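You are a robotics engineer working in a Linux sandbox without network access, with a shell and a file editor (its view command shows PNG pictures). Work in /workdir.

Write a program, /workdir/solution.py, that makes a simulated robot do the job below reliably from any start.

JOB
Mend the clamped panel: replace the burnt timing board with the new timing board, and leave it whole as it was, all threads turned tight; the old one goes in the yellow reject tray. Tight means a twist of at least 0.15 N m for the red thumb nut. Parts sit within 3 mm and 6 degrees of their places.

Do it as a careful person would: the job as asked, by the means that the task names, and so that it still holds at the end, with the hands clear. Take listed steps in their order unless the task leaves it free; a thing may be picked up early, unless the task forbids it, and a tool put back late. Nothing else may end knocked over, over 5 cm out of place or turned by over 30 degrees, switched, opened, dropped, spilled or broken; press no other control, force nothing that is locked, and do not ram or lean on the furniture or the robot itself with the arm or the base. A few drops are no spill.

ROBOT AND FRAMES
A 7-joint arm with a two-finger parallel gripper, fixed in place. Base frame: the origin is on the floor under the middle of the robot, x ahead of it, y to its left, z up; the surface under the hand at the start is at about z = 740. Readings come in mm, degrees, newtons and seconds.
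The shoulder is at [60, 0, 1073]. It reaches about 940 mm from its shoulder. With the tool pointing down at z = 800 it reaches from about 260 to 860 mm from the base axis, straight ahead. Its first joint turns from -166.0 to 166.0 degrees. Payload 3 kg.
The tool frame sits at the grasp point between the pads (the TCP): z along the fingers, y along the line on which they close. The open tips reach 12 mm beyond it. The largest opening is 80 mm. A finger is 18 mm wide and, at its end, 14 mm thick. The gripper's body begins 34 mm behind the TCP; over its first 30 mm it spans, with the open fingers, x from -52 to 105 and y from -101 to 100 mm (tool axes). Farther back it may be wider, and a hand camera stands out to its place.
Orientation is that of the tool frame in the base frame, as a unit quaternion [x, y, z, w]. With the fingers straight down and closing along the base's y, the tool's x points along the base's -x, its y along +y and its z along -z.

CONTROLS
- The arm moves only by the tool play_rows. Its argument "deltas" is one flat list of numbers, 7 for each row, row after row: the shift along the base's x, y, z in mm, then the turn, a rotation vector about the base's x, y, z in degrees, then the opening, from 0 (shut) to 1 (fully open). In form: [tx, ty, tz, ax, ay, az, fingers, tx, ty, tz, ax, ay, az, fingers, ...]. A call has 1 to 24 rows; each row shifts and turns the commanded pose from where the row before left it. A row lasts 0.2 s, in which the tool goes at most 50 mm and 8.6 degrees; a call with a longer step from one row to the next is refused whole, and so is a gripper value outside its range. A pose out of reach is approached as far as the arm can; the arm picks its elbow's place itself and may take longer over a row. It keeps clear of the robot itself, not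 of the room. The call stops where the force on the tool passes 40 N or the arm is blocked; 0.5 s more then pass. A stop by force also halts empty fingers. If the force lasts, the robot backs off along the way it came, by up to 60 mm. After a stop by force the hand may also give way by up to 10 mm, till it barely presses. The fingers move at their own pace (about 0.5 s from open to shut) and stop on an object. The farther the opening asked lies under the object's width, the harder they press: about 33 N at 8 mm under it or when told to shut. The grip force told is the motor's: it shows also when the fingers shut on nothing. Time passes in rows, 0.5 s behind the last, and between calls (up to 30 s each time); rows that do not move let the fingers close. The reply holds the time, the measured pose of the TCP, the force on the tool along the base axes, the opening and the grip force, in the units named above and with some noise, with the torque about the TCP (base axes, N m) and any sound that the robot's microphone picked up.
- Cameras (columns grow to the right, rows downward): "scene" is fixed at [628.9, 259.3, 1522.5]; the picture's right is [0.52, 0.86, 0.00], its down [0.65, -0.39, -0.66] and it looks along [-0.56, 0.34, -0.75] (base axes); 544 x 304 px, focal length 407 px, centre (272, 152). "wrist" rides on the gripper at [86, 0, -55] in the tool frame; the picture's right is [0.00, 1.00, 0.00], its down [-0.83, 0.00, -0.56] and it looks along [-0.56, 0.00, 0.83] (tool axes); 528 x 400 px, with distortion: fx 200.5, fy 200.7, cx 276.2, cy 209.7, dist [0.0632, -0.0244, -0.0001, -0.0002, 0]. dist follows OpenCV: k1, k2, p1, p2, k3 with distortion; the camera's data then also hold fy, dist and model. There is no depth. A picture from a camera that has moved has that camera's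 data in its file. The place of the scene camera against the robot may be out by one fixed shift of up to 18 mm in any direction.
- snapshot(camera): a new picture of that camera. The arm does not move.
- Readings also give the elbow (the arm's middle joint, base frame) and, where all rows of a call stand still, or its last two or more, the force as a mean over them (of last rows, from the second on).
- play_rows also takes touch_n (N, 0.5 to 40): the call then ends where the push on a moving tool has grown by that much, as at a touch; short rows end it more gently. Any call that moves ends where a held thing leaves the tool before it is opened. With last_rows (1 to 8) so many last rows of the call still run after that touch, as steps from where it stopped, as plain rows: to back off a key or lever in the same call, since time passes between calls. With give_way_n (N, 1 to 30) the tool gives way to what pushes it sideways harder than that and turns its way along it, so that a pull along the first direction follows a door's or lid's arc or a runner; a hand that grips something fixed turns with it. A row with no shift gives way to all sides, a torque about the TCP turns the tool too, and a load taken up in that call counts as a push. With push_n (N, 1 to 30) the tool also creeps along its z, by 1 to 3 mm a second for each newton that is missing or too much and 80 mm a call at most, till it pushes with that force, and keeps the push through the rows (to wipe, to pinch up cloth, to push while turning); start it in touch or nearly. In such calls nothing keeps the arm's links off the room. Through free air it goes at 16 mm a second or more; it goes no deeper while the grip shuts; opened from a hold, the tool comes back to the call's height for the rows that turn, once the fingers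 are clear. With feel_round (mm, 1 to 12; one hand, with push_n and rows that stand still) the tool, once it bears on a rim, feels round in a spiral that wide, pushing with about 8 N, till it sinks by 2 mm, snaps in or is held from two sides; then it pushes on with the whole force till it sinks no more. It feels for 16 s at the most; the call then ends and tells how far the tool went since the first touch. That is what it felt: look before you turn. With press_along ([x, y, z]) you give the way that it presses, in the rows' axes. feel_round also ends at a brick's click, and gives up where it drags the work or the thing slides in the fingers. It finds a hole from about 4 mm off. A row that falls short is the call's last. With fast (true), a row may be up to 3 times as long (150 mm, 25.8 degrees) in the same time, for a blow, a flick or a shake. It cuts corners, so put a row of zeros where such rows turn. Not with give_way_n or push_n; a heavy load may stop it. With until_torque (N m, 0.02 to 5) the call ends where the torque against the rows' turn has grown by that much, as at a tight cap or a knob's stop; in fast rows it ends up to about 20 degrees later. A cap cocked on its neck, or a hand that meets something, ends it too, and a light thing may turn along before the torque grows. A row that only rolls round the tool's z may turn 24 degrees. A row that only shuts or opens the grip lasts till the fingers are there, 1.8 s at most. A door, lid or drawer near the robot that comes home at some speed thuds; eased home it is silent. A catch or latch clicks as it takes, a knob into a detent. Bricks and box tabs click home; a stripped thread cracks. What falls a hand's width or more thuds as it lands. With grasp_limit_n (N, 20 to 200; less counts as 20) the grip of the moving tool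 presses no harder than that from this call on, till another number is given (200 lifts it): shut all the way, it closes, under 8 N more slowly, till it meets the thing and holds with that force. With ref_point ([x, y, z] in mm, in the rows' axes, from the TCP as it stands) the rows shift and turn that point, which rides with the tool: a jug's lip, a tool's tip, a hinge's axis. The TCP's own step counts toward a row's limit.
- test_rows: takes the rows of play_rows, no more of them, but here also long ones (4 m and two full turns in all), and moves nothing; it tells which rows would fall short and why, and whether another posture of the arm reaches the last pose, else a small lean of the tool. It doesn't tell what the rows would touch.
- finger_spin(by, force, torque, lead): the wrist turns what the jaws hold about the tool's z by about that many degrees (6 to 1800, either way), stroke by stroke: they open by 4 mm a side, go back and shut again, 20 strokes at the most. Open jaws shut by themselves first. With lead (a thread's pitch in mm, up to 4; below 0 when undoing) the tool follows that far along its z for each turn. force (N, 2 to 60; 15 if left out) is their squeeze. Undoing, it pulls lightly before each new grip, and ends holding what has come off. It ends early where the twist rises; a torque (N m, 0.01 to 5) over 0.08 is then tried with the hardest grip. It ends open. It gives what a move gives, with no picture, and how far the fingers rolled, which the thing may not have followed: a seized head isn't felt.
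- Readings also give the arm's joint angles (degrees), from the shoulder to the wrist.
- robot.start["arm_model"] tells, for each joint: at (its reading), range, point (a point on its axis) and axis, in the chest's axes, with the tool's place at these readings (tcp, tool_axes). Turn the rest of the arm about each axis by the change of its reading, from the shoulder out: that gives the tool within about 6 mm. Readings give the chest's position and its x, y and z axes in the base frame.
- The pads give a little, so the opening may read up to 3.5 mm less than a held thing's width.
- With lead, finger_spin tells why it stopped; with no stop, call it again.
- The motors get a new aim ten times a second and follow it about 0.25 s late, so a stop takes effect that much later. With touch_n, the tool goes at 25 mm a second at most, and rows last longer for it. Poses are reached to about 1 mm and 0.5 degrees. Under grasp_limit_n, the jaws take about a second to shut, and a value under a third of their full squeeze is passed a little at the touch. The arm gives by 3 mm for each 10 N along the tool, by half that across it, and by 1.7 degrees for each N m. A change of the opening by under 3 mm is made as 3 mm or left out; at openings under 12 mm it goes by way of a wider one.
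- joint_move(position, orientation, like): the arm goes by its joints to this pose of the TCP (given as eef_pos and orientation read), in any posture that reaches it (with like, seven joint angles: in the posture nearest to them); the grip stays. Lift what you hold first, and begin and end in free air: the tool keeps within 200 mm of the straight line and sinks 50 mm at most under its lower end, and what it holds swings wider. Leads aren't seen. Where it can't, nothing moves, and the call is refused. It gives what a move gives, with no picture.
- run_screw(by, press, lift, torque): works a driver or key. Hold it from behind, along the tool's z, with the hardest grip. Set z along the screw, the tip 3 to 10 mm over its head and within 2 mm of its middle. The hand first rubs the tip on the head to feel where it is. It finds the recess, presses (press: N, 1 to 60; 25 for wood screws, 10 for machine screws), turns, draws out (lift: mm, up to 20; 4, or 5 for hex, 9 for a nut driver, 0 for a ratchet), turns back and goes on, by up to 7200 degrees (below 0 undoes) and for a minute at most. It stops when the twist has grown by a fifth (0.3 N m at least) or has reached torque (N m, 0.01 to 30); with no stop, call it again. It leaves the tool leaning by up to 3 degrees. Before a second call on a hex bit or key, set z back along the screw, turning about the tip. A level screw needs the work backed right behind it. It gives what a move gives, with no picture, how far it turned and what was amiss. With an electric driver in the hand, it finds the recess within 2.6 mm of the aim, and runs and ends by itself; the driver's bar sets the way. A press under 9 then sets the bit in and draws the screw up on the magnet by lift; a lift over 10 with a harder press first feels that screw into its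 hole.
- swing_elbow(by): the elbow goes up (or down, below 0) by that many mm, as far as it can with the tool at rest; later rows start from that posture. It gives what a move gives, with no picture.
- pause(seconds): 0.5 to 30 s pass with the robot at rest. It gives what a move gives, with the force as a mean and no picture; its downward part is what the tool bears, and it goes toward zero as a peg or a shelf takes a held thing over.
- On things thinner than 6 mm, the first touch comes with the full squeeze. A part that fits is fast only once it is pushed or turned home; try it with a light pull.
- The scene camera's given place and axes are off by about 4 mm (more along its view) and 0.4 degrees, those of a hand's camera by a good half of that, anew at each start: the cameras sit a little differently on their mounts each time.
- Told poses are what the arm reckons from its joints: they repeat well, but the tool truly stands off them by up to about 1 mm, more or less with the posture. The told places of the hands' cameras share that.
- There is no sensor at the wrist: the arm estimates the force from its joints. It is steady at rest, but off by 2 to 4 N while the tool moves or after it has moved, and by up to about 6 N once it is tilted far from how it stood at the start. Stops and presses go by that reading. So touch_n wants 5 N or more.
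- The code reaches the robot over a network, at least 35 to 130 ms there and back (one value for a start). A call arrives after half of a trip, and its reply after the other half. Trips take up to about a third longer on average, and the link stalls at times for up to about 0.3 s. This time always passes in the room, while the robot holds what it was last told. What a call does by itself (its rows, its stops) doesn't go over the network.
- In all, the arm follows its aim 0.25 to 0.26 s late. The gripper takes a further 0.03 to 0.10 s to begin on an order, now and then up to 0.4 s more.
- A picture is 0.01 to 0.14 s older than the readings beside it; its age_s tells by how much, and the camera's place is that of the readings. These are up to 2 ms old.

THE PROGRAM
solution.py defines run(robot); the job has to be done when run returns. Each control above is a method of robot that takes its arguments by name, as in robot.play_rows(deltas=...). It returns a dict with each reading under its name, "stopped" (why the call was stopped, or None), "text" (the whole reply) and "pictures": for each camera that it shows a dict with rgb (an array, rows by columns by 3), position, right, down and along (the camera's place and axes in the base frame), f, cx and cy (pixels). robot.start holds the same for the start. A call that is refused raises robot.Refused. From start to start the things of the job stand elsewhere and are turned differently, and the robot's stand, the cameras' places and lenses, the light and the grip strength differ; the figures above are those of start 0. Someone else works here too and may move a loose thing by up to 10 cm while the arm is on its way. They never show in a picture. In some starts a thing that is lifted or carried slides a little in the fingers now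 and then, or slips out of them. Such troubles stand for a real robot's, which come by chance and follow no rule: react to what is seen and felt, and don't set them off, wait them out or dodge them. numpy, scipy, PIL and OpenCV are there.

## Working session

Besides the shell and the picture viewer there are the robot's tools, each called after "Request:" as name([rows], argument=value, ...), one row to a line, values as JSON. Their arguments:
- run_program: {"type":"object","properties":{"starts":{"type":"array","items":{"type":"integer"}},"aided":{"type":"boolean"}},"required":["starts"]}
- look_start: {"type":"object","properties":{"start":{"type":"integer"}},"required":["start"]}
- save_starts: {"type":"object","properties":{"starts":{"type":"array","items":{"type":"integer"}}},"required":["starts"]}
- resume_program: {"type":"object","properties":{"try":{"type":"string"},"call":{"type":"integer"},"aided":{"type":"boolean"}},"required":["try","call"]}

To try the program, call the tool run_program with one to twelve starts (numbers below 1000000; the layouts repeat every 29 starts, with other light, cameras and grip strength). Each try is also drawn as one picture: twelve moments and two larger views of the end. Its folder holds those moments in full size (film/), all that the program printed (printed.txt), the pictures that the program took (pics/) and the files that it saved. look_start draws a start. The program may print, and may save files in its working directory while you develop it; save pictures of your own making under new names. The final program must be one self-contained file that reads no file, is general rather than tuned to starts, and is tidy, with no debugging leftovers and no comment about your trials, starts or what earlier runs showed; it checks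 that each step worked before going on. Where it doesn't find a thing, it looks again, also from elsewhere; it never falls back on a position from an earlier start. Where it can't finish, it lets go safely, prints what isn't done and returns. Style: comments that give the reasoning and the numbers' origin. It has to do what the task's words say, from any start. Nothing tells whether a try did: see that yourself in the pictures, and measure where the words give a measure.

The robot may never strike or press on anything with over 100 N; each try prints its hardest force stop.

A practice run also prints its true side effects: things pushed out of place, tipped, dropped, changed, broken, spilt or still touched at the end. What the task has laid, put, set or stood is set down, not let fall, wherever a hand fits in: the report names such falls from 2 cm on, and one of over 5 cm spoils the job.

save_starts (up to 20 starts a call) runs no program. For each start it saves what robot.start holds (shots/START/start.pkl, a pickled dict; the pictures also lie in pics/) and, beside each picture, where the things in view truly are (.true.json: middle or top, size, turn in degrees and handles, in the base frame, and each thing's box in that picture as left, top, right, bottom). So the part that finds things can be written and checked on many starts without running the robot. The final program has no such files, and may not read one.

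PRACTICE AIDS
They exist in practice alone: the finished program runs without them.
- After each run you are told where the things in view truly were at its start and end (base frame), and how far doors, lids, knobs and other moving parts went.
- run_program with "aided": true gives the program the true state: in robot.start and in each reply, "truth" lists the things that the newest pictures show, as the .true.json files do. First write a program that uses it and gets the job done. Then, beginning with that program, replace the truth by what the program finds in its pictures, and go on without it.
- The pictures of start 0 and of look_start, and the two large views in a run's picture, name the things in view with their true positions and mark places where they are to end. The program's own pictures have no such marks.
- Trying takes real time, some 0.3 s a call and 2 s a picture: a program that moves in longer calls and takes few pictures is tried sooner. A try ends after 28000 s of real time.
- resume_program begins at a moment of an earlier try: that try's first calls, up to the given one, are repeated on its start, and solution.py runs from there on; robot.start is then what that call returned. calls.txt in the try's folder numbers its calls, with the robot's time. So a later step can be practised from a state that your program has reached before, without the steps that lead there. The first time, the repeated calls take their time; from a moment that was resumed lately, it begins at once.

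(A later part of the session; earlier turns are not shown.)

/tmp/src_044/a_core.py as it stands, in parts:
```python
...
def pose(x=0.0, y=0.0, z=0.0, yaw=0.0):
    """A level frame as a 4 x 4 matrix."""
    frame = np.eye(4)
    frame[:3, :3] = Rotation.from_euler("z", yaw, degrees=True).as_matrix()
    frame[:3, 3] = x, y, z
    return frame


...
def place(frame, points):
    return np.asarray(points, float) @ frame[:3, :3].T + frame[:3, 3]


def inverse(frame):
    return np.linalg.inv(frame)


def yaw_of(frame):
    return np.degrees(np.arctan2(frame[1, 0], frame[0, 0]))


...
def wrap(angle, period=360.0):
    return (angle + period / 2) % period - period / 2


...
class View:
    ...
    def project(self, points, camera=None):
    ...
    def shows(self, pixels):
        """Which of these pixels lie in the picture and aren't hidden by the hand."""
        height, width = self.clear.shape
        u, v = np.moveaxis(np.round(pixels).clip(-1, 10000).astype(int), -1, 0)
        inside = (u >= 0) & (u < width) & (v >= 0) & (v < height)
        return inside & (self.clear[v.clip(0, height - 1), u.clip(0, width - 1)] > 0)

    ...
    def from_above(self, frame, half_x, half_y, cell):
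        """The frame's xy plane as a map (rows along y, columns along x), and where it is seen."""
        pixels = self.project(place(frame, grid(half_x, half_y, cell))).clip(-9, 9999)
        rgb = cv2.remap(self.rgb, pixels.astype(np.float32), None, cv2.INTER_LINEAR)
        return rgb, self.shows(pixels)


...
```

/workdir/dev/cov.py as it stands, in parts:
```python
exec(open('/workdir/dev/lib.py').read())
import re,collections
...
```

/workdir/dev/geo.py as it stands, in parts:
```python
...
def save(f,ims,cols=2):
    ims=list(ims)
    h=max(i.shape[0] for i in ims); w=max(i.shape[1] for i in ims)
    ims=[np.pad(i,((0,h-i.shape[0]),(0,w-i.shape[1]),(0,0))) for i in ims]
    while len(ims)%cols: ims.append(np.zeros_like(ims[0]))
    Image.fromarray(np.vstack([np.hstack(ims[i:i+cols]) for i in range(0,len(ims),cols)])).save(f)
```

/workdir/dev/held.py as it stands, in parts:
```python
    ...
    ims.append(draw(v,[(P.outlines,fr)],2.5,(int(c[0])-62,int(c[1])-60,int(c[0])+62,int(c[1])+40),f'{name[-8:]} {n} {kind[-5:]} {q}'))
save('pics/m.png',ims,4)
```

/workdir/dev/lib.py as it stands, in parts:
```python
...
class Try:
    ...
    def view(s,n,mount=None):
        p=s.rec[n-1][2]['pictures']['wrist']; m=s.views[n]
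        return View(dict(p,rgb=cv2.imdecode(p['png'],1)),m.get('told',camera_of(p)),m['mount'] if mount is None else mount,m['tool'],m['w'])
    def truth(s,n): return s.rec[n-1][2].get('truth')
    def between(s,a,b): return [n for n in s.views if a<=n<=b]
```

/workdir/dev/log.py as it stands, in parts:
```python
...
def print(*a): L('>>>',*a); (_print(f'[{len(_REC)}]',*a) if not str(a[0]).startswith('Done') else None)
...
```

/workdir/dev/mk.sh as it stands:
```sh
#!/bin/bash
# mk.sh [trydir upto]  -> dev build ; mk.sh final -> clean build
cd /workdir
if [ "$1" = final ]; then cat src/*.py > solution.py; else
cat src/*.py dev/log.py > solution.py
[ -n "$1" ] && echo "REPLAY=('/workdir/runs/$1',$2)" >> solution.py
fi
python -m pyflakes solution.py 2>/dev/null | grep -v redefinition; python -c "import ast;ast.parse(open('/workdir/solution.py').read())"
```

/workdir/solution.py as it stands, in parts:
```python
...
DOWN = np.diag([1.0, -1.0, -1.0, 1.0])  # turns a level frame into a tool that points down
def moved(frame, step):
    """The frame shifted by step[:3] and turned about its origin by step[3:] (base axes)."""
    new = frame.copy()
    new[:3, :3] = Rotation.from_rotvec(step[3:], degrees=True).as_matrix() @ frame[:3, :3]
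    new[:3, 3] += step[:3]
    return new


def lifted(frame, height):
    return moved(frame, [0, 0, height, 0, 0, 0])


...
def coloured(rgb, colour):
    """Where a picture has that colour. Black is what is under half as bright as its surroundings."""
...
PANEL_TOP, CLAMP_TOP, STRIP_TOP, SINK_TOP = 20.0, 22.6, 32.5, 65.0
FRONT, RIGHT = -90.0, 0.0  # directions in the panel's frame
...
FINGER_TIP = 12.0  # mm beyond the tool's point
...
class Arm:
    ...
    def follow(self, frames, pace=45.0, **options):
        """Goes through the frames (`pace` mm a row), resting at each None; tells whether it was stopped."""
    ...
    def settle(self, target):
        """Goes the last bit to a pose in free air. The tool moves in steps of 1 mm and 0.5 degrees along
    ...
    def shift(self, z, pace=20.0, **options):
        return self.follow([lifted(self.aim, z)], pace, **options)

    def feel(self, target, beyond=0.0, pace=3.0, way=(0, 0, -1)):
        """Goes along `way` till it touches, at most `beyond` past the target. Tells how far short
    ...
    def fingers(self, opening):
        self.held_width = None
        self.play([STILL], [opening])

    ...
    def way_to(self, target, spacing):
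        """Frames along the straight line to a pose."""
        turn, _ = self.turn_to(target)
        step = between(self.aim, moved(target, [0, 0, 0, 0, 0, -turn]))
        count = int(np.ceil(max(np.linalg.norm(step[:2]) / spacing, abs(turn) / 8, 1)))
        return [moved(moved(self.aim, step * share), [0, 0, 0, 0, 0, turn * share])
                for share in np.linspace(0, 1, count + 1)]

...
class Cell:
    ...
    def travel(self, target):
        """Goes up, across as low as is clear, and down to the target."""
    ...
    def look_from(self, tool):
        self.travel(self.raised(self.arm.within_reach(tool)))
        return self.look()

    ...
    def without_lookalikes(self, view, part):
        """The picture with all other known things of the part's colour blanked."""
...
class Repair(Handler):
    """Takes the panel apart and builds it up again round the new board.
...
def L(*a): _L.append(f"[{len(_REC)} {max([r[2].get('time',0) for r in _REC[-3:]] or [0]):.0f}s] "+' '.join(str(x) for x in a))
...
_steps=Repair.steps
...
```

```bash
cd /workdir && dev/lg 034_start59 | tail -30 | cut -c1-220; echo; dev/lg 034_start65 '>>>|INJECT|TRUTH' | cut -c1-400; echo; dev/lg 034_start66 '>>>|INJECT|TRUTH' | cut -c1-400
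```

```text
[105 164s] settled [0.5 -0.3 -0.4 0.2 0.2 0.1] j3 -4.6
[107 167s] feel short 6.7 p [351.1 398.1 754.3] F [-0.6, -2.6, 2.0]
[107 167s] >>> While trying to take off the right thumb nut: the fingers came down on something.
[110 170s] spots right thumb nut [[-68.0, -126.0], [-68.0, -162.0], [-34.0, -176.0]]
[112 172s] located right thumb nut [-12.47 -138.87 -7.49 83.62 16.31] | est-true [1.32 1.37 -7.16] true yaw -45.0 tilt 180
[116 178s] settled [0.4 0. 0.1 0. -0.3 0.1] j3 -3.0
[118 180s] feel short 6.5 p [350.7 397.2 754.4] F [-0.8, -1.6, -0.9]
[118 180s] >>> While trying to take off the right thumb nut: the fingers came down on something.
[121 184s] spots right thumb nut [[-68.0, -126.0], [-68.0, -162.0], [-34.0, -176.0]]
[123 186s] located right thumb nut [-12.72 -138.44 -7.83 83.11 14.97] | est-true [1.39 1.69 -7.46] true yaw -45.0 tilt 180
[127 191s] settled [-0.1 0.6 0.4 0.1 0.2 -0.2] j3 -1.3
[129 194s] feel short 6.7 p [351.3 397.4 754.4] F [-0.9, -4.0, 0.4]
[129 194s] >>> While trying to take off the right thumb nut: the fingers came down on something.
[132 198s] spots right thumb nut [[-68.0, -126.0], [-68.0, -162.0], [-34.0, -176.0]]
[134 200s] located right thumb nut [-12.09 -138. -7.91 83.78 14.78] | est-true [2.09 1.58 -7.54] true yaw -45.0 tilt 180
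[139 206s] settled [-0.4 0.1 0.5 0. -0. 0.2] j3 0.8
[141 209s] feel short 7.1 p [352.1 397.8 754.6] F [1.3, -0.5, -2.3]
[141 209s] >>> While trying to take off the right thumb nut: the fingers came down on something.
[144 212s] spots right thumb nut [[-68.0, -126.0], [-68.0, -162.0], [-34.0, -176.0]]
[146 214s] located right thumb nut [-12.83 -138.56 -8.09 84.18 15.02] | est-true [1.29 1.62 -7.72] true yaw -45.0 tilt 180
[149 219s] settled [0.3 -0.2 -0.1 -0.1 -0.2 -0. ] j3 2.4
[151 222s] feel short 6.6 p [350.3 397.3 754.5] F [-0.1, -2.0, 0.9]
[151 222s] >>> While trying to take off the right thumb nut: the fingers came down on something.
[154 226s] spots right thumb nut [[-68.0, -126.0], [-68.0, -162.0], [-34.0, -176.0]]
[156 228s] located right thumb nut [-13.01 -138.55 -7.64 85.07 14.56] | est-true [1.12 1.73 -7.26] true yaw -45.0 tilt 180
[160 233s] settled [0.1 -0.3 -0.5 -0.2 0. -0.1] j3 3.1
[162 236s] feel short 6.3 p [351. 397.3 754.4] F [1.5, -1.8, 0.5]
[162 236s] >>> While trying to take off the right thumb nut: the fingers came down on something.
[162 236s] TRUTH [('board', [291.0, -139.0, 20.0], 0), ('cover', [0.0, -21.0, 49.0], 0), (' link', [-30.0, -39.0, 40.0], 0), (' link', [31.0, -39.0, 40.0], 0), ('b nut', 
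[164 239s] >>> Stopped: it went wrong seven times. Not done: take off the right thumb nut; take off the left thumb nut; take off the shield cover; take off the right cabl
```

```bash
cd /workdir && cat > dev/tu1.py <<'E'
exec(open('/workdir/dev/lib.py').read())
ims=[]
for name,a,b,key in (('034_start59',96,108,'nut'),('034_start65',226,262,'link'),('034_start66',184,196,'nut')):
    t=Try(name); k=0
    for n in t.between(a,b):
        T=[x for x in t.truth(n) or [] if key in x['name'] and (x.get('tilt') or 0)>45]
        if not T: continue
        v=t.view(n); c=np.array(T[0]['centre']); u=v.project(c[None])[0]; d=np.linalg.norm(v.camera[:3,3]-c)
        if k==0: print(name,T[0])
        if k>=5 or not v.shows(u[None])[0]: continue
        h=int(200*32/d); x,y=u.round().astype(int)
        im=cv2.getRectSubPix((255*(v.rgb/255)**.75).astype(np.uint8),(2*h,2*h),(float(x),float(y)))
        im=cv2.resize(im,(220,220),interpolation=cv2.INTER_CUBIC); cv2.putText(im,f'{n} d{d:.0f}',(3,14),0,.5,(0,255,0),1); ims.append(im); k+=1
    ims+=[np.zeros((220,220,3),np.uint8)]*(5-k)
save('pics/m.png',ims,5)
E
python dev/tu1.py
```

```text
034_start59 {'name': 'red thumb nut', 'centre': [347.0, 393.0, 747.0], 'size': [26.0, 26.0, 14.0], 'yaw': -45.0, 'tilt': 180, 'foot_top_z': [740.0, 754.0]}
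034_start65 {'name': 'amber cable link', 'centre': [44.0, 533.0, 744.0], 'size': [26.0, 31.0, 9.0], 'yaw': 0.0, 'tilt': 180, 'foot_top_z': [740.0, 749.0]}
034_start66 {'name': 'red thumb nut', 'centre': [-46.0, 585.0, 772.0], 'size': [26.0, 26.0, 14.0], 'yaw': -4.0, 'tilt': 90, 'foot_top_z': [755.0, 789.0]}
```

View /workdir/pics/m.png

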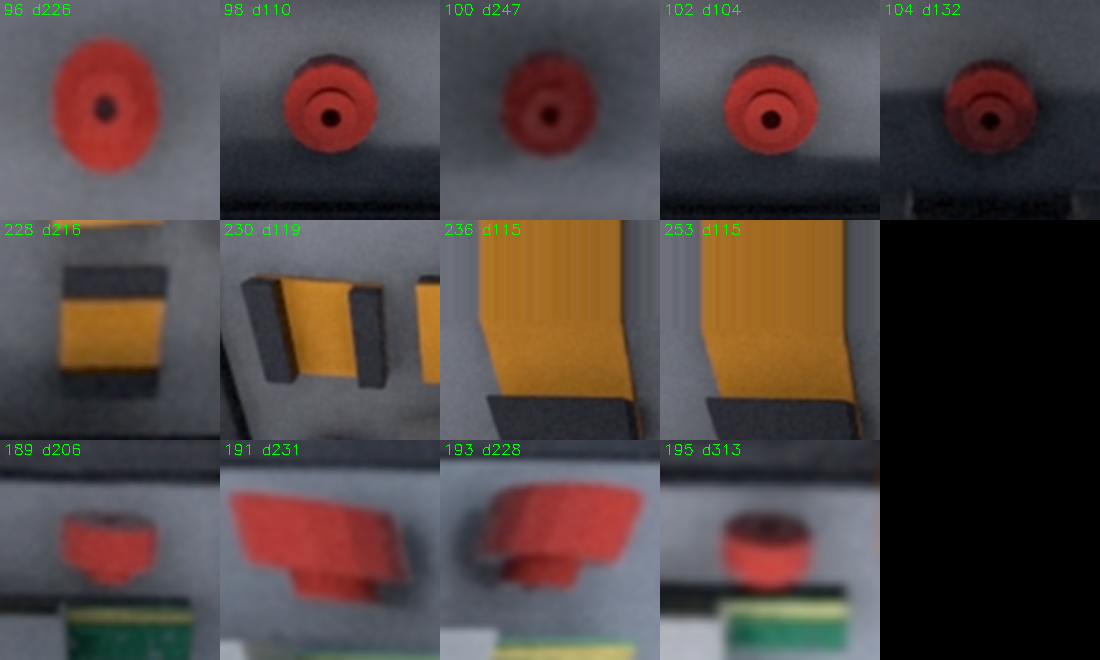

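```bash
cd /workdir && cat > dev/tu2.py <<'E'
exec(open('/workdir/dev/lib.py').read())
t=Try('044_start145'); ns=t.between(20,60); n=ns[2]; P=t.views[ns[-1]]['panel']
seen=set()
for n in ns:
  for x in t.truth(n):
    if x['name'] in seen or 'centre' not in x: continue
    seen.add(x['name']); print(x['name'],place(inverse(P),x['centre']).round(1),x['size'],round(wrap(x['yaw']-yaw_of(P))))
ims=[]
for n in [m for m in t.views if t.views[m].get('map')][:1]+t.between(15,22)[:1]:
    v=t.view(n); rgb,s=v.from_above(P@pose(0,-90,20),150,45,1/3); im=np.ascontiguousarray((255*(rgb/255)**.7).astype(np.uint8)[::-1]); cv2.line(im,(0,135+18),(60,135+18),(0,255,0),1); cv2.line(im,(420,135+18),(480,135+18),(0,255,0),1); ims.append(im)
save('pics/m.png',ims,1)
E
python dev/tu2.py
```

```text
new timing board [ 237.9 -145.9   20.6] [112.0, 50.0, 5.0] -12
shield cover [ -0.6 -21.7  48.5] [128.0, 85.0, 32.0] 0
red thumb nut [-47.6   0.1  56.5] [26.0, 26.0, 14.0] 0
board rest [ 237.9 -145.9    8.6] [110.0, 60.0, 18.0] -12
yellow reject tray [239.3  21.1  10.7] [115.0, 160.0, 22.0] 0Traceback (most recent call last):
  File "/workdir/dev/tu2.py", line 7, in <module>
    seen.add(x['name']); print(x['name'],place(inverse(P),x['centre']).round(1),x['size'],round(wrap(x['yaw']-yaw_of(P))))
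                                                                                ~^^^^^^^^
KeyError: 'size'
```

View /workdir/pics/m.png

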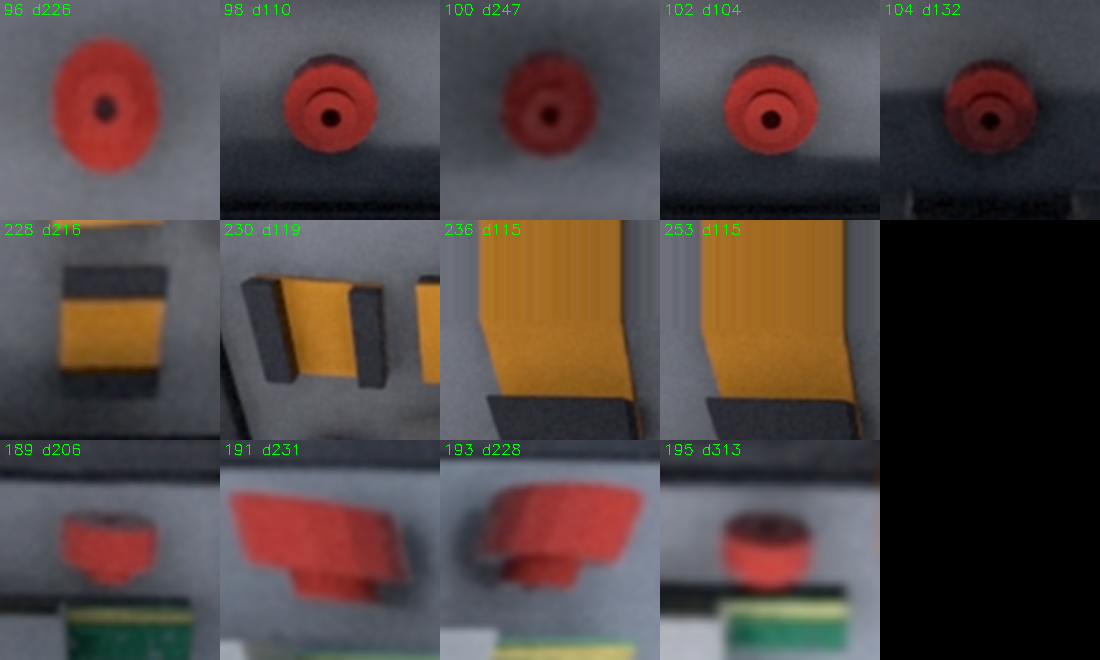

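```bash
cd /workdir && sed -i "s/x\['size'\],round(wrap(x\['yaw'\]-yaw_of(P))))/x.get('size'))/" dev/tu2.py && python dev/tu2.py | tail -n +6
```

```text
small brown carton left bottom flap [ 450.  -168.1    7.7] None
small brown carton left wall [449.7 -88.1   7.8] None
small brown carton left top flap [449.4  -8.1   7.8] None
small brown carton front bottom flap [ 485.  -172.     1.8] None
small brown carton [484.7 -88.    1.8] [220.0, 91.0, 4.0]
small brown carton front top flap [484.4  -4.    1.8] None
timing board box [434.   96.8  13.8] [105.0, 52.0, 28.0]
timing board leaflet [ 73.4 250.5 132.6] [420.0, 193.0, 265.0]
amber cable link [-30.5 -39.8  39.5] [26.0, 31.0, 9.0]
clear lens [-218.8   54.5   14.4] [19.0, 19.0, 10.0]
push rivet [-219.1  144.5   10.4] [13.0, 13.0, 16.0]
```

View /workdir/pics/m.png

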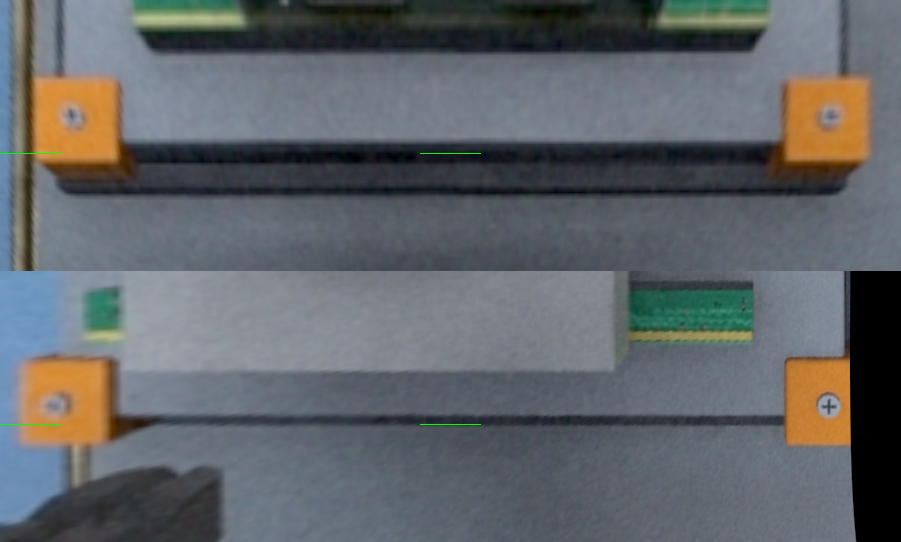

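```bash
cd /workdir && cat > dev/flip.py <<'E'

def _tr(s,part,near):
    key={'nut':'red thumb nut','link':'amber cable link'}[part.name.split()[-1]]
    T=[t for t in _REC[-1][2].get('truth') or [] if key in t['name'] and 'centre' in t]
    return min(T,key=lambda t:np.linalg.norm(near-t['centre'])) if T else None
def blot(s,part,xyz):
    for _ in range(2):
        view=s.look_from(pose(*xyz,yaw_of(s.panel)+FRONT)@pose(-80,0,60)@DOWN)
        search=s.without_lookalikes(view,part)
        plane=pose(*xyz[:2],s.panel[2,3]+8)
        rgb,seen=search.from_above(plane,70,70,.5)
        cs=cv2.findContours(np.uint8(coloured(rgb,part.patch[0])&seen),cv2.RETR_EXTERNAL,cv2.CHAIN_APPROX_NONE)[0]
        c=max(cs,key=cv2.contourArea); (u,v),(a,b),ang=cv2.minAreaRect(c)
        if b>a: a,b,ang=b,a,ang+90
        F=plane@pose(u/2-70,v/2-70,-8,ang); d=np.linalg.norm(F[:2,3]-xyz[:2]); xyz=F[:3,3]
        if d<12: break
    return F,a/2,b/2
def flips(s,part,n):
    rng=np.random.default_rng(int(np.asarray(s.robot.start['pictures']['wrist']['rgb'],np.int64).sum())+len(_REC))
    arm=s.arm; xyz=part.frame[:3,3]; last=None
    for i in range(n):
        arm.opening=42
        F,a,b=blot(s,part,xyz); t=_tr(s,part,F[:3,3])
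        loc=place(inverse(s.panel),t['centre'])
        if last: L('FLIP',part.name.split()[-1],*last,'->',t['tilt'],'at',loc.round().tolist(),'blot %.0f %.0f'%(a,b),'err',(F[:2,3]-t['centre'][:2]).round(1).tolist())
        yaw=yaw_of(F)+90
        if part.period==0 and b>20: yaw=yaw_of(s.panel)+FRONT
        elif part.period and t['tilt']<20: yaw+=90
        if part.period and abs(wrap(yaw-yaw_of(s.panel)-FRONT,180))>50 and loc[1]>-135 or part.period and loc[1]<-135 and rng.random()<.5: yaw+=90
        yaw=yaw_of(s.panel)+FRONT+20+wrap(yaw-yaw_of(s.panel)-FRONT-20,180)
        tool=pose(*F[:3,3],yaw)@pose(0,0,FINGER_TIP)@DOWN
        s.travel(lifted(tool,40)); short=arm.feel(tool,4,3); arm.shift(1.5 if short<3 else .5); arm.fingers(0); w=arm.width
        if w<5: L('missed',short); arm.fingers(42); arm.shift(40); last=None; xyz=F[:3,3]; continue
        arm.shift(45,10)
        over=float(rng.choice(OVER)); pitch=float(rng.choice(PITCHES)); up=float(rng.choice(UP))
        T=s.over(55,-93-over,PANEL_TOP+FINGER_TIP)
        arm.follow(arm.way_to(lifted(T,20),20)+[None])
        piv=T@pose(z=FINGER_TIP); T=piv@moved(np.eye(4),[0,0,0,0,pitch,0])@pose(z=-FINGER_TIP)
        arm.follow([lifted(T,15)]); arm.settle(lifted(T,15)); sh=arm.feel(T,8,2); arm.shift(1+up)
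        zs=arm.sounds; arm.fingers(w+14); arm.shift(40); arm.follow([s.over(55,-110,80)])
        last=(t['tilt'],'w%.0f'%w,'over',over,'pitch',pitch,'up',up,'sh %.0f'%sh)
        xyz=place(s.panel,(55,-120,0))
    F,a,b=blot(s,part,xyz); yaw=yaw_of(s.panel)+FRONT+20+wrap(yaw_of(F)+90-yaw_of(s.panel)-FRONT-20,180)
    tool=pose(*F[:3,3],yaw)@pose(0,0,FINGER_TIP)@DOWN
    s.travel(lifted(tool,40)); arm.feel(tool,4,3); arm.shift(1); arm.fingers(0); arm.shift(45,10)
    T=s.over(-20,-200,FINGER_TIP); arm.follow(arm.way_to(lifted(T,45),20)); arm.feel(T,4,3); arm.fingers(42); arm.shift(50); part.frame=s.panel@pose(-20,-200)
OVER=(2,4,6,8); PITCHES=(0,0,-20); UP=(0,0,4)
def _steps3(s):
    S=_steps(s); s.links[0].parking=(-10,-165); s.links[1].parking=(130,-200)
    if int(np.asarray(s.robot.start['pictures']['wrist']['rgb'],np.int64).sum())%2:
        return S[:2]+[('flips',lambda: flips(s,s.nuts[0],28))]
    return S[:5]+[('flips',lambda: flips(s,s.links[0],22))]
Repair.steps=_steps3
E
dev/mk.sh; cat dev/flip.py >> solution.py; python - <<'E'
exec(open('/workdir/dev/lib.py').read())
T=pose(0,0,0,-90)@DOWN@moved(np.eye(4),[0,0,0,0,-20,0]); print(T[:3,:3])
E
```

```text
[[ 0.   -1.   -0.  ]
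 [-0.94 -0.    0.34]
 [-0.34  0.   -0.94]]
```

Request:
run_program(starts=[174,175,176,177,178,179,180,181], aided=true)

```text
start 174: the program ran to its end; ended at 777 s after 556 calls; force stops 1, the hardest at 40 N; side effects: none; picture: runs/045_start174/film.png
truly, at the start (base frame, mm): new timing board middle [318.0, 466.0, 761.0], turned -12.0 degrees; shield cover middle [80.0, 591.0, 789.0], turned 0.0 degrees; red thumb nut middle [33.0, 613.0, 797.0], turned 0.0 degrees; red thumb nut middle [127.0, 613.0, 797.0], turned 0.0 degrees; yellow reject tray top [320.0, 633.0, 744.0], turned -180.0 degrees; clear lens middle [-182.0, 668.0, 755.0], turned -180.0 degrees; clear lens middle [-138.0, 668.0, 755.0], turned -180.0 degrees; clear lens middle [-226.0, 668.0, 755.0], turned -180.0 degrees
truly, at the end (base frame, mm): new timing board middle [318.0, 466.0, 761.0], turned -12.0 degrees; shield cover middle [7.0, 454.0, 755.0], turned 2.0 degrees; amber cable link middle [50.0, 573.0, 780.0], turned 0.0 degrees; amber cable link middle [132.0, 479.0, 744.0], turned 87.0 degrees; red thumb nut middle [-20.0, 387.0, 747.0], turned -39.0 degrees; red thumb nut middle [41.0, 387.0, 747.0], turned -28.0 degrees; burnt timing board middle [80.0, 603.0, 775.0], turned 0.0 degrees; yellow reject tray top [320.0, 633.0, 744.0], turned -180.0 degrees; board rest middle [318.0, 466.0, 749.0], turned -12.0 degrees; clear lens middle [-138.0, 668.0, 755.0], turned -180.0 degrees; yellow reject tray middle [320.0, 633.0, 751.0], turned 0.0 degrees; clear lens middle [-182.0, 668.0, 755.0], turned -180.0 degrees; clear lens middle [-138.0, 713.0, 755.0], turned -180.0 degrees; clear lens middle [-226.0, 668.0, 755.0], turned -180.0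 degrees; clear lens middle [-182.0, 713.0, 755.0], turned -180.0 degrees
truly, parts that move: small brown carton left bottom flap turns from 90 (shut) to 0 (open) degrees: 0 at the start, 0 to 0 on the way, 0 at the end; small brown carton left wall turns from 90 (shut) to 0 (open) degrees: 2 at the start, 2 to 2 on the way, 2 at the end; small brown carton left top flap turns from 90 (shut) to 0 (open) degrees: 0 at the start, 0 to 0 on the way, 0 at the end; small brown carton front bottom flap turns from 90 (shut) to 0 (open) degrees: 0 at the start, 0 to 0 on the way, 0 at the end; small brown carton front top flap turns from 90 (shut) to 0 (open) degrees: 0 at the start, 0 to 0 on the way, 0 at the end
end

start 175: the program ran to its end; ended at 776 s after 557 calls; force stops 5, the hardest at 40 N; side effects: none; picture: runs/045_start175/film.png
truly, at the start (base frame, mm): new timing board middle [563.0, 180.0, 761.0], turned -70.0 degrees; shield cover middle [439.0, 468.0, 789.0], turned -45.0 degrees; amber cable link middle [448.0, 433.0, 780.0], turned -45.0 degrees; red thumb nut middle [421.0, 516.0, 797.0], turned -45.0 degrees; red thumb nut middle [488.0, 450.0, 797.0], turned -45.0 degrees; yellow reject tray top [639.0, 327.0, 744.0], turned 135.0 degrees; small brown carton left bottom flap middle [653.0, 45.0, 748.0], turned to 0.0 degrees (shut 90.0, open 0.0); board rest middle [563.0, 180.0, 749.0], turned -70.0 degrees; small brown carton front bottom flap middle [675.0, 17.0, 742.0], turned to 0.0 degrees (shut 90.0, open 0.0); small brown carton left wall middle [709.0, 101.0, 748.0], turned to 2.0 degrees (shut 90.0, open 0.0); small brown carton middle [734.0, 76.0, 742.0], turned -45.0 degrees; small brown carton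 back bottom flap middle [781.0, -89.0, 751.0], turned to 0.0 degrees (shut 90.0, open 0.0); small brown carton left top flap middle [766.0, 158.0, 748.0], turned to 0.0 degrees (shut 90.0, open 0.0)
truly, at the end (base frame, mm): new timing board middle [563.0, 180.0, 761.0], turned -70.0 degrees; shield cover middle [439.0, 468.0, 789.0], turned -45.0 degrees; amber cable link middle [405.0, 476.0, 780.0], turned -45.0 degrees; amber cable link middle [448.0, 433.0, 780.0], turned -45.0 degrees; red thumb nut middle [421.0, 516.0, 797.0], turned -45.0 degrees; red thumb nut middle [418.0, 362.0, 751.0], turned -126.0 degrees; yellow reject tray top [639.0, 327.0, 744.0], turned 135.0 degrees; board rest middle [563.0, 180.0, 749.0], turned -70.0 degrees; clear lens middle [339.0, 676.0, 755.0], turned 135.0 degrees; yellow reject tray middle [639.0, 327.0, 751.0], turned -45.0 degrees; clear lens middle [308.0, 707.0, 755.0], turned 135.0 degrees; clear lens middle [371.0, 708.0, 755.0], turned 135.0 degrees; clear lens middle [277.0, 738.0, 755.0], turned 135.0 degrees; clear lens middle [340.0, 739.0, 755.0], turned 135.0 degrees; clear lens middle [309.0, 770.0, 755.0], turned 135.0 degrees
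truly, parts that move: small brown carton left bottom flap turns from 90 (shut) to 0 (open) degrees: 0 at the start, 0 to 0 on the way, 0 at the end; small brown carton front bottom flap turns from 90 (shut) to 0 (open) degrees: 0 at the start, 0 to 0 on the way, 0 at the end; small brown carton left wall turns from 90 (shut) to 0 (open) degrees: 2 at the start, 2 to 2 on the way, 2 at the end; small brown carton back bottom flap turns from 90 (shut) to 0 (open) degrees: 0 at the start, 0 to 0 on the way, 0 at the end; small brown carton left top flap turns from 90 (shut) to 0 (open) degrees: 0 at the start, 0 to 0 on the way, 0 at the end; small brown carton front top flap turns from 90 (shut) to 0 (open) degrees: 0 at the start, 0 to 0 on the way, 0 at the end
end

start 176: the program ran to its end; ended at 826 s after 621 calls; force stops 1, the hardest at 40 N; side effects: none; picture: runs/045_start176/film.png
truly, at the start (base frame, mm): new timing board middle [647.0, 212.0, 761.0], turned -13.0 degrees; shield cover middle [546.0, 503.0, 789.0], turned -45.0 degrees; amber cable link middle [511.0, 511.0, 780.0], turned -45.0 degrees; amber cable link middle [554.0, 469.0, 780.0], turned -45.0 degrees; red thumb nut middle [528.0, 552.0, 797.0], turned -45.0 degrees; red thumb nut middle [594.0, 485.0, 797.0], turned -45.0 degrees; yellow reject tray top [745.0, 363.0, 744.0], turned 135.0 degrees; board rest middle [647.0, 212.0, 749.0], turned -13.0 degrees; small brown carton left bottom flap middle [759.0, 80.0, 748.0], turned to 0.0 degrees (shut 90.0, open 0.0); small brown carton front bottom flap middle [781.0, 52.0, 742.0], turned to 0.0 degrees (shut 90.0, open 0.0)
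truly, at the end (base frame, mm): new timing board middle [647.0, 212.0, 761.0], turned -13.0 degrees; shield cover middle [396.0, 458.0, 755.0], turned -45.0 degrees; amber cable link middle [511.0, 511.0, 780.0], turned -45.0 degrees; amber cable link middle [404.0, 391.0, 753.0], turned -46.0 degrees; red thumb nut middle [331.0, 429.0, 747.0], turned -90.0 degrees; red thumb nut middle [372.0, 387.0, 747.0], turned -93.0 degrees; burnt timing board middle [554.0, 511.0, 775.0], turned -45.0 degrees; yellow reject tray top [745.0, 363.0, 744.0], turned 135.0 degrees; board rest middle [647.0, 212.0, 749.0], turned -13.0 degrees; clear lens middle [445.0, 711.0, 755.0], turned 135.0 degrees; yellow reject tray middle [745.0, 363.0, 751.0], turned -45.0 degrees; clear lens middle [414.0, 742.0, 755.0], turned 135.0 degrees; clear lens middle [477.0, 743.0, 755.0], turned 135.0 degrees; clear lens middle [383.0, 774.0, 755.0], turned 135.0 degrees; clear lens middle [446.0, 774.0, 755.0], turned 135.0 degrees
truly, parts that move: small brown carton left bottom flap turns from 90 (shut) to 0 (open) degrees: 0 at the start, 0 to 0 on the way, 0 at the end; small brown carton front bottom flap turns from 90 (shut) to 0 (open) degrees: 0 at the start, 0 to 0 on the way, 0 at the end; small brown carton left wall turns from 90 (shut) to 0 (open) degrees: 2 at the start, 2 to 2 on the way, 2 at the end; small brown carton left top flap turns from 90 (shut) to 0 (open) degrees: 0 at the start, 0 to 0 on the way, 0 at the end; small brown carton front top flap turns from 90 (shut) to 0 (open) degrees: 0 at the start, 0 to 0 on the way, 0 at the end
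end

start 177: the program ran to its end; ended at 764 s after 549 calls; force stops 7, the hardest at 40 N; side effects: none; picture: runs/045_start177/film.png
truly, at the start (base frame, mm): new timing board middle [364.0, 433.0, 761.0], turned 0.0 degrees; shield cover middle [180.0, 591.0, 789.0], turned 0.0 degrees; red thumb nut middle [133.0, 613.0, 797.0], turned 0.0 degrees; red thumb nut middle [227.0, 613.0, 797.0], turned 0.0 degrees; yellow reject tray top [420.0, 633.0, 744.0], turned -180.0 degrees; board rest middle [364.0, 433.0, 749.0], turned 0.0 degrees; yellow reject tray middle [420.0, 633.0, 751.0], turned 0.0 degrees; small brown carton left bottom flap middle [630.0, 443.0, 748.0], turned to 0.0 degrees (shut 90.0, open 0.0); small brown carton left wall middle [630.0, 523.0, 748.0], turned to 2.0 degrees (shut 90.0, open 0.0); small brown carton front bottom flap middle [665.0, 439.0, 742.0], turned to 0.0 degrees (shut 90.0, open 0.0); small brown carton left top flap middle [630.0, 603.0, 748.0], turned to 0.0 degrees (shut 90.0, open 0.0); small brown carton middle [665.0, 523.0, 742.0], turned 0.0 degrees
truly, at the end (base frame, mm): new timing board middle [364.0, 433.0, 761.0], turned 0.0 degrees; shield cover middle [180.0, 591.0, 789.0], turned 0.0 degrees; amber cable link middle [150.0, 573.0, 780.0], turned 0.0 degrees; amber cable link middle [210.0, 573.0, 780.0], turned 0.0 degrees; red thumb nut middle [133.0, 613.0, 797.0], turned 0.0 degrees; red thumb nut middle [161.0, 412.0, 747.0], turned 113.0 degrees; yellow reject tray top [420.0, 633.0, 744.0], turned -180.0 degrees; board rest middle [364.0, 433.0, 749.0], turned 0.0 degrees; clear lens middle [-38.0, 668.0, 755.0], turned -180.0 degrees; yellow reject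 tray middle [420.0, 633.0, 751.0], turned 0.0 degrees; clear lens middle [-82.0, 668.0, 755.0], turned -180.0 degrees; clear lens middle [-38.0, 713.0, 755.0], turned -180.0 degrees; clear lens middle [-126.0, 668.0, 755.0], turned -180.0 degrees; clear lens middle [-82.0, 713.0, 755.0], turned -180.0 degrees
truly, parts that move: small brown carton left bottom flap turns from 90 (shut) to 0 (open) degrees: 0 at the start, 0 to 0 on the way, 0 at the end; small brown carton left wall turns from 90 (shut) to 0 (open) degrees: 2 at the start, 2 to 2 on the way, 2 at the end; small brown carton front bottom flap turns from 90 (shut) to 0 (open) degrees: 0 at the start, 0 to 0 on the way, 0 at the end; small brown carton left top flap turns from 90 (shut) to 0 (open) degrees: 0 at the start, 0 to 0 on the way, 0 at the end; small brown carton front top flap turns from 90 (shut) to 0 (open) degrees: 0 at the start, 0 to 0 on the way, 0 at the end
end

start 178: the program ran to its end; ended at 830 s after 569 calls; force stops 5, the hardest at 40 N; side effects: none; picture: runs/045_start178/film.png
truly, at the start (base frame, mm): new timing board middle [175.0, 417.0, 761.0], turned -18.0 degrees; shield cover middle [30.0, 591.0, 789.0], turned 0.0 degrees; amber cable link middle [0.0, 573.0, 780.0], turned 0.0 degrees; amber cable link middle [60.0, 573.0, 780.0], turned 0.0 degrees; red thumb nut middle [-17.0, 613.0, 797.0], turned 0.0 degrees; red thumb nut middle [77.0, 613.0, 797.0], turned 0.0 degrees; yellow reject tray top [270.0, 633.0, 744.0], turned 180.0 degrees; board rest middle [175.0, 417.0, 749.0], turned -18.0 degrees; small brown carton left bottom flap middle [480.0, 443.0, 748.0], turned to 0.0 degrees (shut 90.0, open 0.0); small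 brown carton front bottom flap middle [515.0, 439.0, 742.0], turned to 0.0 degrees (shut 90.0, open 0.0); yellow reject tray middle [270.0, 633.0, 751.0], turned 0.0 degrees; small brown carton left wall middle [480.0, 523.0, 748.0], turned to 2.0 degrees (shut 90.0, open 0.0)
truly, at the end (base frame, mm): new timing board middle [175.0, 417.0, 761.0], turned -18.0 degrees; shield cover middle [30.0, 591.0, 789.0], turned 0.0 degrees; amber cable link middle [0.0, 573.0, 780.0], turned 0.0 degrees; amber cable link middle [60.0, 573.0, 780.0], turned 0.0 degrees; red thumb nut middle [-17.0, 613.0, 797.0], turned 0.0 degrees; red thumb nut middle [85.0, 502.0, 752.0], turned -83.0 degrees; yellow reject tray top [270.0, 633.0, 744.0], turned 180.0 degrees; board rest middle [175.0, 417.0, 749.0], turned -18.0 degrees; clear lens middle [-188.0, 668.0, 755.0], turned 180.0 degrees; yellow reject tray middle [270.0, 633.0, 751.0], turned 0.0 degrees; clear lens middle [-232.0, 668.0, 755.0], turned 180.0 degrees; clear lens middle [-188.0, 713.0, 755.0], turned 180.0 degrees; clear lens middle [-276.0, 668.0, 755.0], turned 180.0 degrees; clear lens middle [-232.0, 713.0, 755.0], turned 180.0 degrees; clear lens middle [-276.0, 713.0, 755.0], turned 180.0 degrees
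truly, parts that move: small brown carton left bottom flap turns from 90 (shut) to 0 (open) degrees: 0 at the start, 0 to 0 on the way, 0 at the end; small brown carton front bottom flap turns from 90 (shut) to 0 (open) degrees: 0 at the start, 0 to 0 on the way, 0 at the end; small brown carton left wall turns from 90 (shut) to 0 (open) degrees: 2 at the start, 2 to 2 on the way, 2 at the end; small brown carton left top flap turns from 90 (shut) to 0 (open) degrees: 0 at the start, 0 to 0 on the way, 0 at the end; small brown carton front top flap turns from 90 (shut) to 0 (open) degrees: 0 at the start, 0 to 0 on the way, 0 at the end
end

start 179: the program ran to its end; ended at 774 s after 577 calls; force stops 7, the hardest at 40 N; side effects: none; picture: runs/045_start179/film.png
truly, at the start (base frame, mm): new timing board middle [361.0, 222.0, 761.0], turned -41.0 degrees; shield cover middle [404.0, 432.0, 789.0], turned -45.0 degrees; amber cable link middle [370.0, 441.0, 780.0], turned -45.0 degrees; amber cable link middle [412.0, 398.0, 780.0], turned -45.0 degrees; red thumb nut middle [386.0, 481.0, 797.0], turned -45.0 degrees; red thumb nut middle [453.0, 414.0, 797.0], turned -45.0 degrees; yellow reject tray top [603.0, 292.0, 744.0], turned 135.0 degrees; board rest middle [361.0, 222.0, 749.0], turned -41.0 degrees; small brown carton left bottom flap middle [617.0, 9.0, 748.0], turned to 0.0 degrees (shut 90.0, open 0.0); small brown carton left wall middle [674.0, 66.0, 748.0], turned to 2.0 degrees (shut 90.0, open 0.0); yellow reject tray middle [603.0, 292.0, 751.0], turned -45.0 degrees; small brown carton front bottom flap middle [639.0, -18.0, 742.0], turned to 0.0 degrees (shut 90.0, open 0.0); small brown carton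 middle [699.0, 41.0, 742.0], turned -45.0 degrees; small brown carton left top flap middle [730.0, 122.0, 748.0], turned to 0.0 degrees (shut 90.0, open 0.0); small brown carton front top flap middle [758.0, 100.0, 742.0], turned to 0.0 degrees (shut 90.0, open 0.0)
truly, at the end (base frame, mm): new timing board middle [361.0, 222.0, 761.0], turned -41.0 degrees; shield cover middle [404.0, 432.0, 789.0], turned -45.0 degrees; amber cable link middle [370.0, 441.0, 780.0], turned -45.0 degrees; amber cable link middle [412.0, 398.0, 780.0], turned -45.0 degrees; red thumb nut middle [386.0, 481.0, 797.0], turned -45.0 degrees; red thumb nut middle [264.0, 321.0, 747.0], turned -31.0 degrees; yellow reject tray top [603.0, 292.0, 744.0], turned 135.0 degrees; board rest middle [361.0, 222.0, 749.0], turned -41.0 degrees; clear lens middle [304.0, 641.0, 755.0], turned 135.0 degrees; yellow reject tray middle [603.0, 292.0, 751.0], turned -45.0 degrees; clear lens middle [273.0, 672.0, 755.0], turned 135.0 degrees; clear lens middle [336.0, 672.0, 755.0], turned 135.0 degrees; clear lens middle [242.0, 703.0, 755.0], turned 135.0 degrees; clear lens middle [305.0, 704.0, 755.0], turned 135.0 degrees; push rivet middle [368.0, 704.0, 751.0], turned 135.0 degrees
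truly, parts that move: small brown carton left bottom flap turns from 90 (shut) to 0 (open) degrees: 0 at the start, 0 to 0 on the way, 0 at the end; small brown carton left wall turns from 90 (shut) to 0 (open) degrees: 2 at the start, 2 to 2 on the way, 2 at the end; small brown carton front bottom flap turns from 90 (shut) to 0 (open) degrees: 0 at the start, 0 to 0 on the way, 0 at the end; small brown carton left top flap turns from 90 (shut) to 0 (open) degrees: 0 at the start, 0 to 0 on the way, 0 at the end; small brown carton front top flap turns from 90 (shut) to 0 (open) degrees: 0 at the start, 0 to 0 on the way, 0 at the end
end

start 180: the program ran to its end; ended at 331 s after 227 calls; force stops 2, the hardest at 40 N; side effects: none; picture: runs/045_start180/film.png
truly, at the start (base frame, mm): new timing board middle [330.0, 550.0, 761.0], turned -6.0 degrees; shield cover middle [80.0, 691.0, 789.0], turned 0.0 degrees; amber cable link middle [50.0, 673.0, 780.0], turned 0.0 degrees; amber cable link middle [110.0, 673.0, 780.0], turned 0.0 degrees; red thumb nut middle [33.0, 713.0, 797.0], turned 0.0 degrees; red thumb nut middle [127.0, 713.0, 797.0], turned 0.0 degrees; yellow reject tray top [320.0, 733.0, 744.0], turned -180.0 degrees; board rest middle [330.0, 550.0, 749.0], turned -6.0 degrees; yellow reject tray middle [320.0, 733.0, 751.0], turned 0.0 degrees; clear lens middle [-138.0, 768.0, 755.0], turned -180.0 degrees
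truly, at the end (base frame, mm): new timing board middle [330.0, 550.0, 761.0], turned -6.0 degrees; shield cover middle [80.0, 691.0, 789.0], turned 0.0 degrees; amber cable link middle [50.0, 673.0, 780.0], turned 0.0 degrees; amber cable link middle [110.0, 673.0, 780.0], turned 0.0 degrees; red thumb nut middle [33.0, 713.0, 797.0], turned 0.0 degrees; red thumb nut middle [146.0, 538.0, 747.0], turned 96.0 degrees; yellow reject tray top [320.0, 733.0, 744.0], turned -180.0 degrees; yellow reject tray middle [320.0, 733.0, 751.0], turned 0.0 degrees; board rest middle [330.0, 550.0, 749.0], turned -6.0 degrees; timing board leaflet middle [194.0, 975.0, 873.0], turned -5.0 degrees; clear lens middle [-138.0, 768.0, 755.0], turned -180.0 degrees; small brown carton left top flap middle [530.0, 703.0, 748.0], turned to 0.0 degrees (shut 90.0, open 0.0); timing board box middle [515.0, 808.0, 754.0], turned 3.0 degrees; small brown carton left wall middle [530.0, 623.0, 748.0], turned to 2.0 degrees (shut 90.0, open 0.0); push rivet middle [-138.0, 858.0, 751.0], turned -180.0 degrees; small brown carton left bottom flap middle [530.0, 543.0, 748.0], turned to 0.0 degrees (shut 90.0, open 0.0)
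truly, parts that move: small brown carton left bottom flap turns from 90 (shut) to 0 (open) degrees: 0 at the start, 0 to 0 on the way, 0 at the end; small brown carton left wall turns from 90 (shut) to 0 (open) degrees: 2 at the start, 2 to 2 on the way, 2 at the end; small brown carton left top flap turns from 90 (shut) to 0 (open) degrees: 0 at the start, 0 to 0 on the way, 0 at the end; small brown carton front bottom flap turns from 90 (shut) to 0 (open) degrees: 0 at the start, 0 to 0 on the way, 0 at the end; small brown carton front top flap turns from 90 (shut) to 0 (open) degrees: 0 at the start, 0 to 0 on the way, 0 at the end
Repair(rec); _CELL[0]=job; job.carry_out(); _print('end')
                                   ~~~~~~~~~~~~~^^
  File "solution.py", line 1513, in carry_out
    self.attempt(*steps[0])
    ~~~~~~~~~~~~^^^^^^^^^^^
  File "solution.py", line 1622, in _attempt
    def _attempt(s,name,step): _D['step']=name; return _att(s,name,step)
                                                       ~~~~^^^^^^^^^^^^^
  File "solution.py", line 1495, in attempt
    return step()
  File "solution.py", line 1735, in <lambda>
    return S[:2]+[('flips',lambda: flips(s,s.nuts[0],28))]
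                                   ~~~~~^^^^^^^^^^^^^^^^
  File "solution.py", line 1707, in flips
    F,a,b=blot(s,part,xyz); t=_tr(s,part,F[:3,3])
          ~~~~^^^^^^^^^^^^
  File "solution.py", line 1697, in blot
    c=max(cs,key=cv2.contourArea); (u,v),(a,b),ang=cv2.minAreaRect(c)
ValueError: max() iterable argument is empty

start 181: the program ran to its end; ended at 812 s after 573 calls; force stops 8, the hardest at 40 N; side effects: none; picture: runs/045_start181/film.png
truly, at the start (base frame, mm): new timing board middle [271.0, 522.0, 761.0], turned 31.0 degrees; shield cover middle [30.0, 641.0, 789.0], turned 0.0 degrees; amber cable link middle [0.0, 623.0, 780.0], turned 0.0 degrees; amber cable link middle [60.0, 623.0, 780.0], turned 0.0 degrees; red thumb nut middle [-17.0, 663.0, 797.0], turned 0.0 degrees; red thumb nut middle [77.0, 663.0, 797.0], turned 0.0 degrees; yellow reject tray top [270.0, 683.0, 744.0], turned 180.0 degrees
truly, at the end (base frame, mm): 
truly, parts that move: small brown carton left bottom flap turns from 90 (shut) to 0 (open) degrees: 0 at the start, 0 to 0 on the way, 0 at the end; small brown carton left wall turns from 90 (shut) to 0 (open) degrees: 2 at the start, 2 to 2 on the way, 2 at the end; small brown carton left top flap turns from 90 (shut) to 0 (open) degrees: 0 at the start, 0 to 0 on the way, 0 at the end; small brown carton front bottom flap turns from 90 (shut) to 0 (open) degrees: 0 at the start, 0 to 0 on the way, 0 at the end; small brown carton front top flap turns from 90 (shut) to 0 (open) degrees: 0 at the start, 0 to 0 on the way, 0 at the end
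end
```

```bash
cd /workdir && cat > dev/fl.py <<'E'
import sys,re,glob,collections
D=collections.defaultdict(list)
for r in sys.argv[1:]:
  for f in sorted(glob.glob(f'/workdir/runs/{r}_*/log.txt')):
    for l in open(f):
        m=re.search(r'FLIP (\w+) (\d+) w(\d+) over ([\d.-]+) pitch ([\d.-]+) up ([\d.]+) sh (\S+) -> (\d+) at \[(.*?)\]',l)
        if m:
            k,t0,w,o,p,u,sh,t1,at=m.groups(); t0=int(t0); c='up' if t0<15 else 'U' if t0>165 else 'S' if 80<t0<100 else 'lean'
            D[(k,c,float(p),float(u))].append((float(o),f"{o[:-2]}{'' if k=='nut' else 'w'+w}:{t1}"))
for k in sorted(D): print(k,' '.join(x[1] for x in sorted(D[k])))
E
python dev/fl.py 045; grep -h missed runs/045_*/log.txt | wc -l; grep -h "force" runs/045_start177/log.txt | cut -c1-170 | head -7
```

```text
('link', 'S', 0.0, 0.0) 8w31:0
('link', 'U', -20.0, 4.0) 2w30:152
('link', 'U', 0.0, 0.0) 4w30:157
('link', 'U', 0.0, 4.0) 4w25:130 8w30:131
('link', 'lean', -20.0, 0.0) 2w30:117 2w30:152 4w30:126 8w30:130
('link', 'lean', -20.0, 4.0) 2w30:0 4w30:39 6w26:136 8w30:90
('link', 'lean', 0.0, 0.0) 2w25:30 2w26:132 2w30:131 2w30:180 2w31:51 6w25:55 6w26:54 6w30:39 6w31:180 8w25:49 8w26:132 8w30:180
('link', 'lean', 0.0, 4.0) 4w25:0 4w25:51 4w30:180 6w30:0 8w31:131
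('link', 'up', -20.0, 0.0) 2w30:28 4w30:30 8w30:48
('link', 'up', 0.0, 0.0) 2w30:28 6w25:3 8w25:45
('link', 'up', 0.0, 4.0) 6w25:4
('nut', 'S', -20.0, 0.0) 4:180 4:90 8:180
('nut', 'S', -20.0, 4.0) 6:180
('nut', 'S', 0.0, 0.0) 2:159 2:180 4:180 4:180 4:180 4:180
('nut', 'S', 0.0, 4.0) 2:180 8:180
('nut', 'U', -20.0, 0.0) 2:0 4:148 4:153 6:0 6:0 6:0 6:0 6:0 6:149 6:159 8:0 8:134
('nut', 'U', -20.0, 4.0) 2:90 4:0 4:0 4:0 4:0 4:0 6:0 6:0 8:0
('nut', 'U', 0.0, 0.0) 2:0 2:149 2:149 2:151 2:152 4:0 4:0 4:0 4:151 4:155 6:0 6:0 6:0 6:0 6:0 6:0 6:0 6:0 6:159 8:0 8:0 8:0 8:0 8:0 8:0
('nut', 'U', 0.0, 4.0) 2:0 4:0 4:0 4:155 6:0 8:0 8:0 8:90
('nut', 'lean', -20.0, 0.0) 4:0 4:0 4:144 4:180 6:0 6:180 8:148
('nut', 'lean', -20.0, 4.0) 2:180 6:122 8:0
('nut', 'lean', 0.0, 0.0) 4:0 4:0 4:0 4:0 4:141 4:90 8:0 8:180
('nut', 'lean', 0.0, 4.0) 2:90 4:0 4:0 4:180
('nut', 'up', -20.0, 0.0) 2:180 2:180 2:180 4:180 6:180 6:90 8:51 8:90 8:90 8:90
('nut', 'up', -20.0, 4.0) 2:180 2:180 2:180 4:180 6:180 8:180
('nut', 'up', 0.0, 0.0) 2:180 2:180 2:180 2:180 2:180 2:180 4:180 4:180 4:180 4:180 6:180 6:180 6:180 6:180 6:180 8:180 8:180 8:180 8:180 8:180 8:39 8:40 8:40 8:90 8:90 8:90
('nut', 'up', 0.0, 4.0) 2:0 2:180 2:180 2:180 4:180 4:180 4:180 6:90 8:180 8:180 8:180 8:180
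5
[100 165s]    . {'touch_n': 7.0} p [141.2, 387.3, 753.0] F [-1.1, 0.4, 0.6] Tz 0.1 w 42.1 stopped in row 15: the force on the tool passed its limit at 40 N (the [] 
[195 291s]    . {'touch_n': 7.0} p [239.0, 485.0, 753.0] F [0.5, 0.6, 1.5] Tz 0.08 w 42.3 stopped in row 15: the force on the tool passed its limit at 40 N (the [] 
[244 355s]    . {'touch_n': 7.0} p [238.8, 481.2, 753.2] F [1.0, 0.1, 0.2] Tz -0.12 w 41.6 stopped in row 15: the force on the tool passed its limit at 40 N (the [] 
[287 415s]    . {'touch_n': 7.0} p [239.3, 482.2, 753.3] F [-0.7, 0.0, 1.0] Tz 0.06 w 41.9 stopped in row 15: the force on the tool passed its limit at 40 N (the [] 
[384 542s]    . {'touch_n': 7.0} p [236.8, 478.2, 753.0] F [-0.6, -0.6, 1.3] Tz 0.09 w 41.6 stopped in row 15: the force on the tool passed its limit at 40 N (the [] 
[415 584s]    . {'touch_n': 7.0} p [233.3, 483.2, 753.0] F [-0.6, 0.4, 1.6] Tz 0.03 w 41.9 stopped in row 15: the force on the tool passed its limit at 40 N (the [] 
[525 728s]    . {'touch_n': 7.0} p [235.2, 485.7, 753.1] F [-0.6, -0.1, 2.8] Tz 0.09 w 41.4 stopped in row 15: the force on the tool passed its limit at 40 N (the [] 
```

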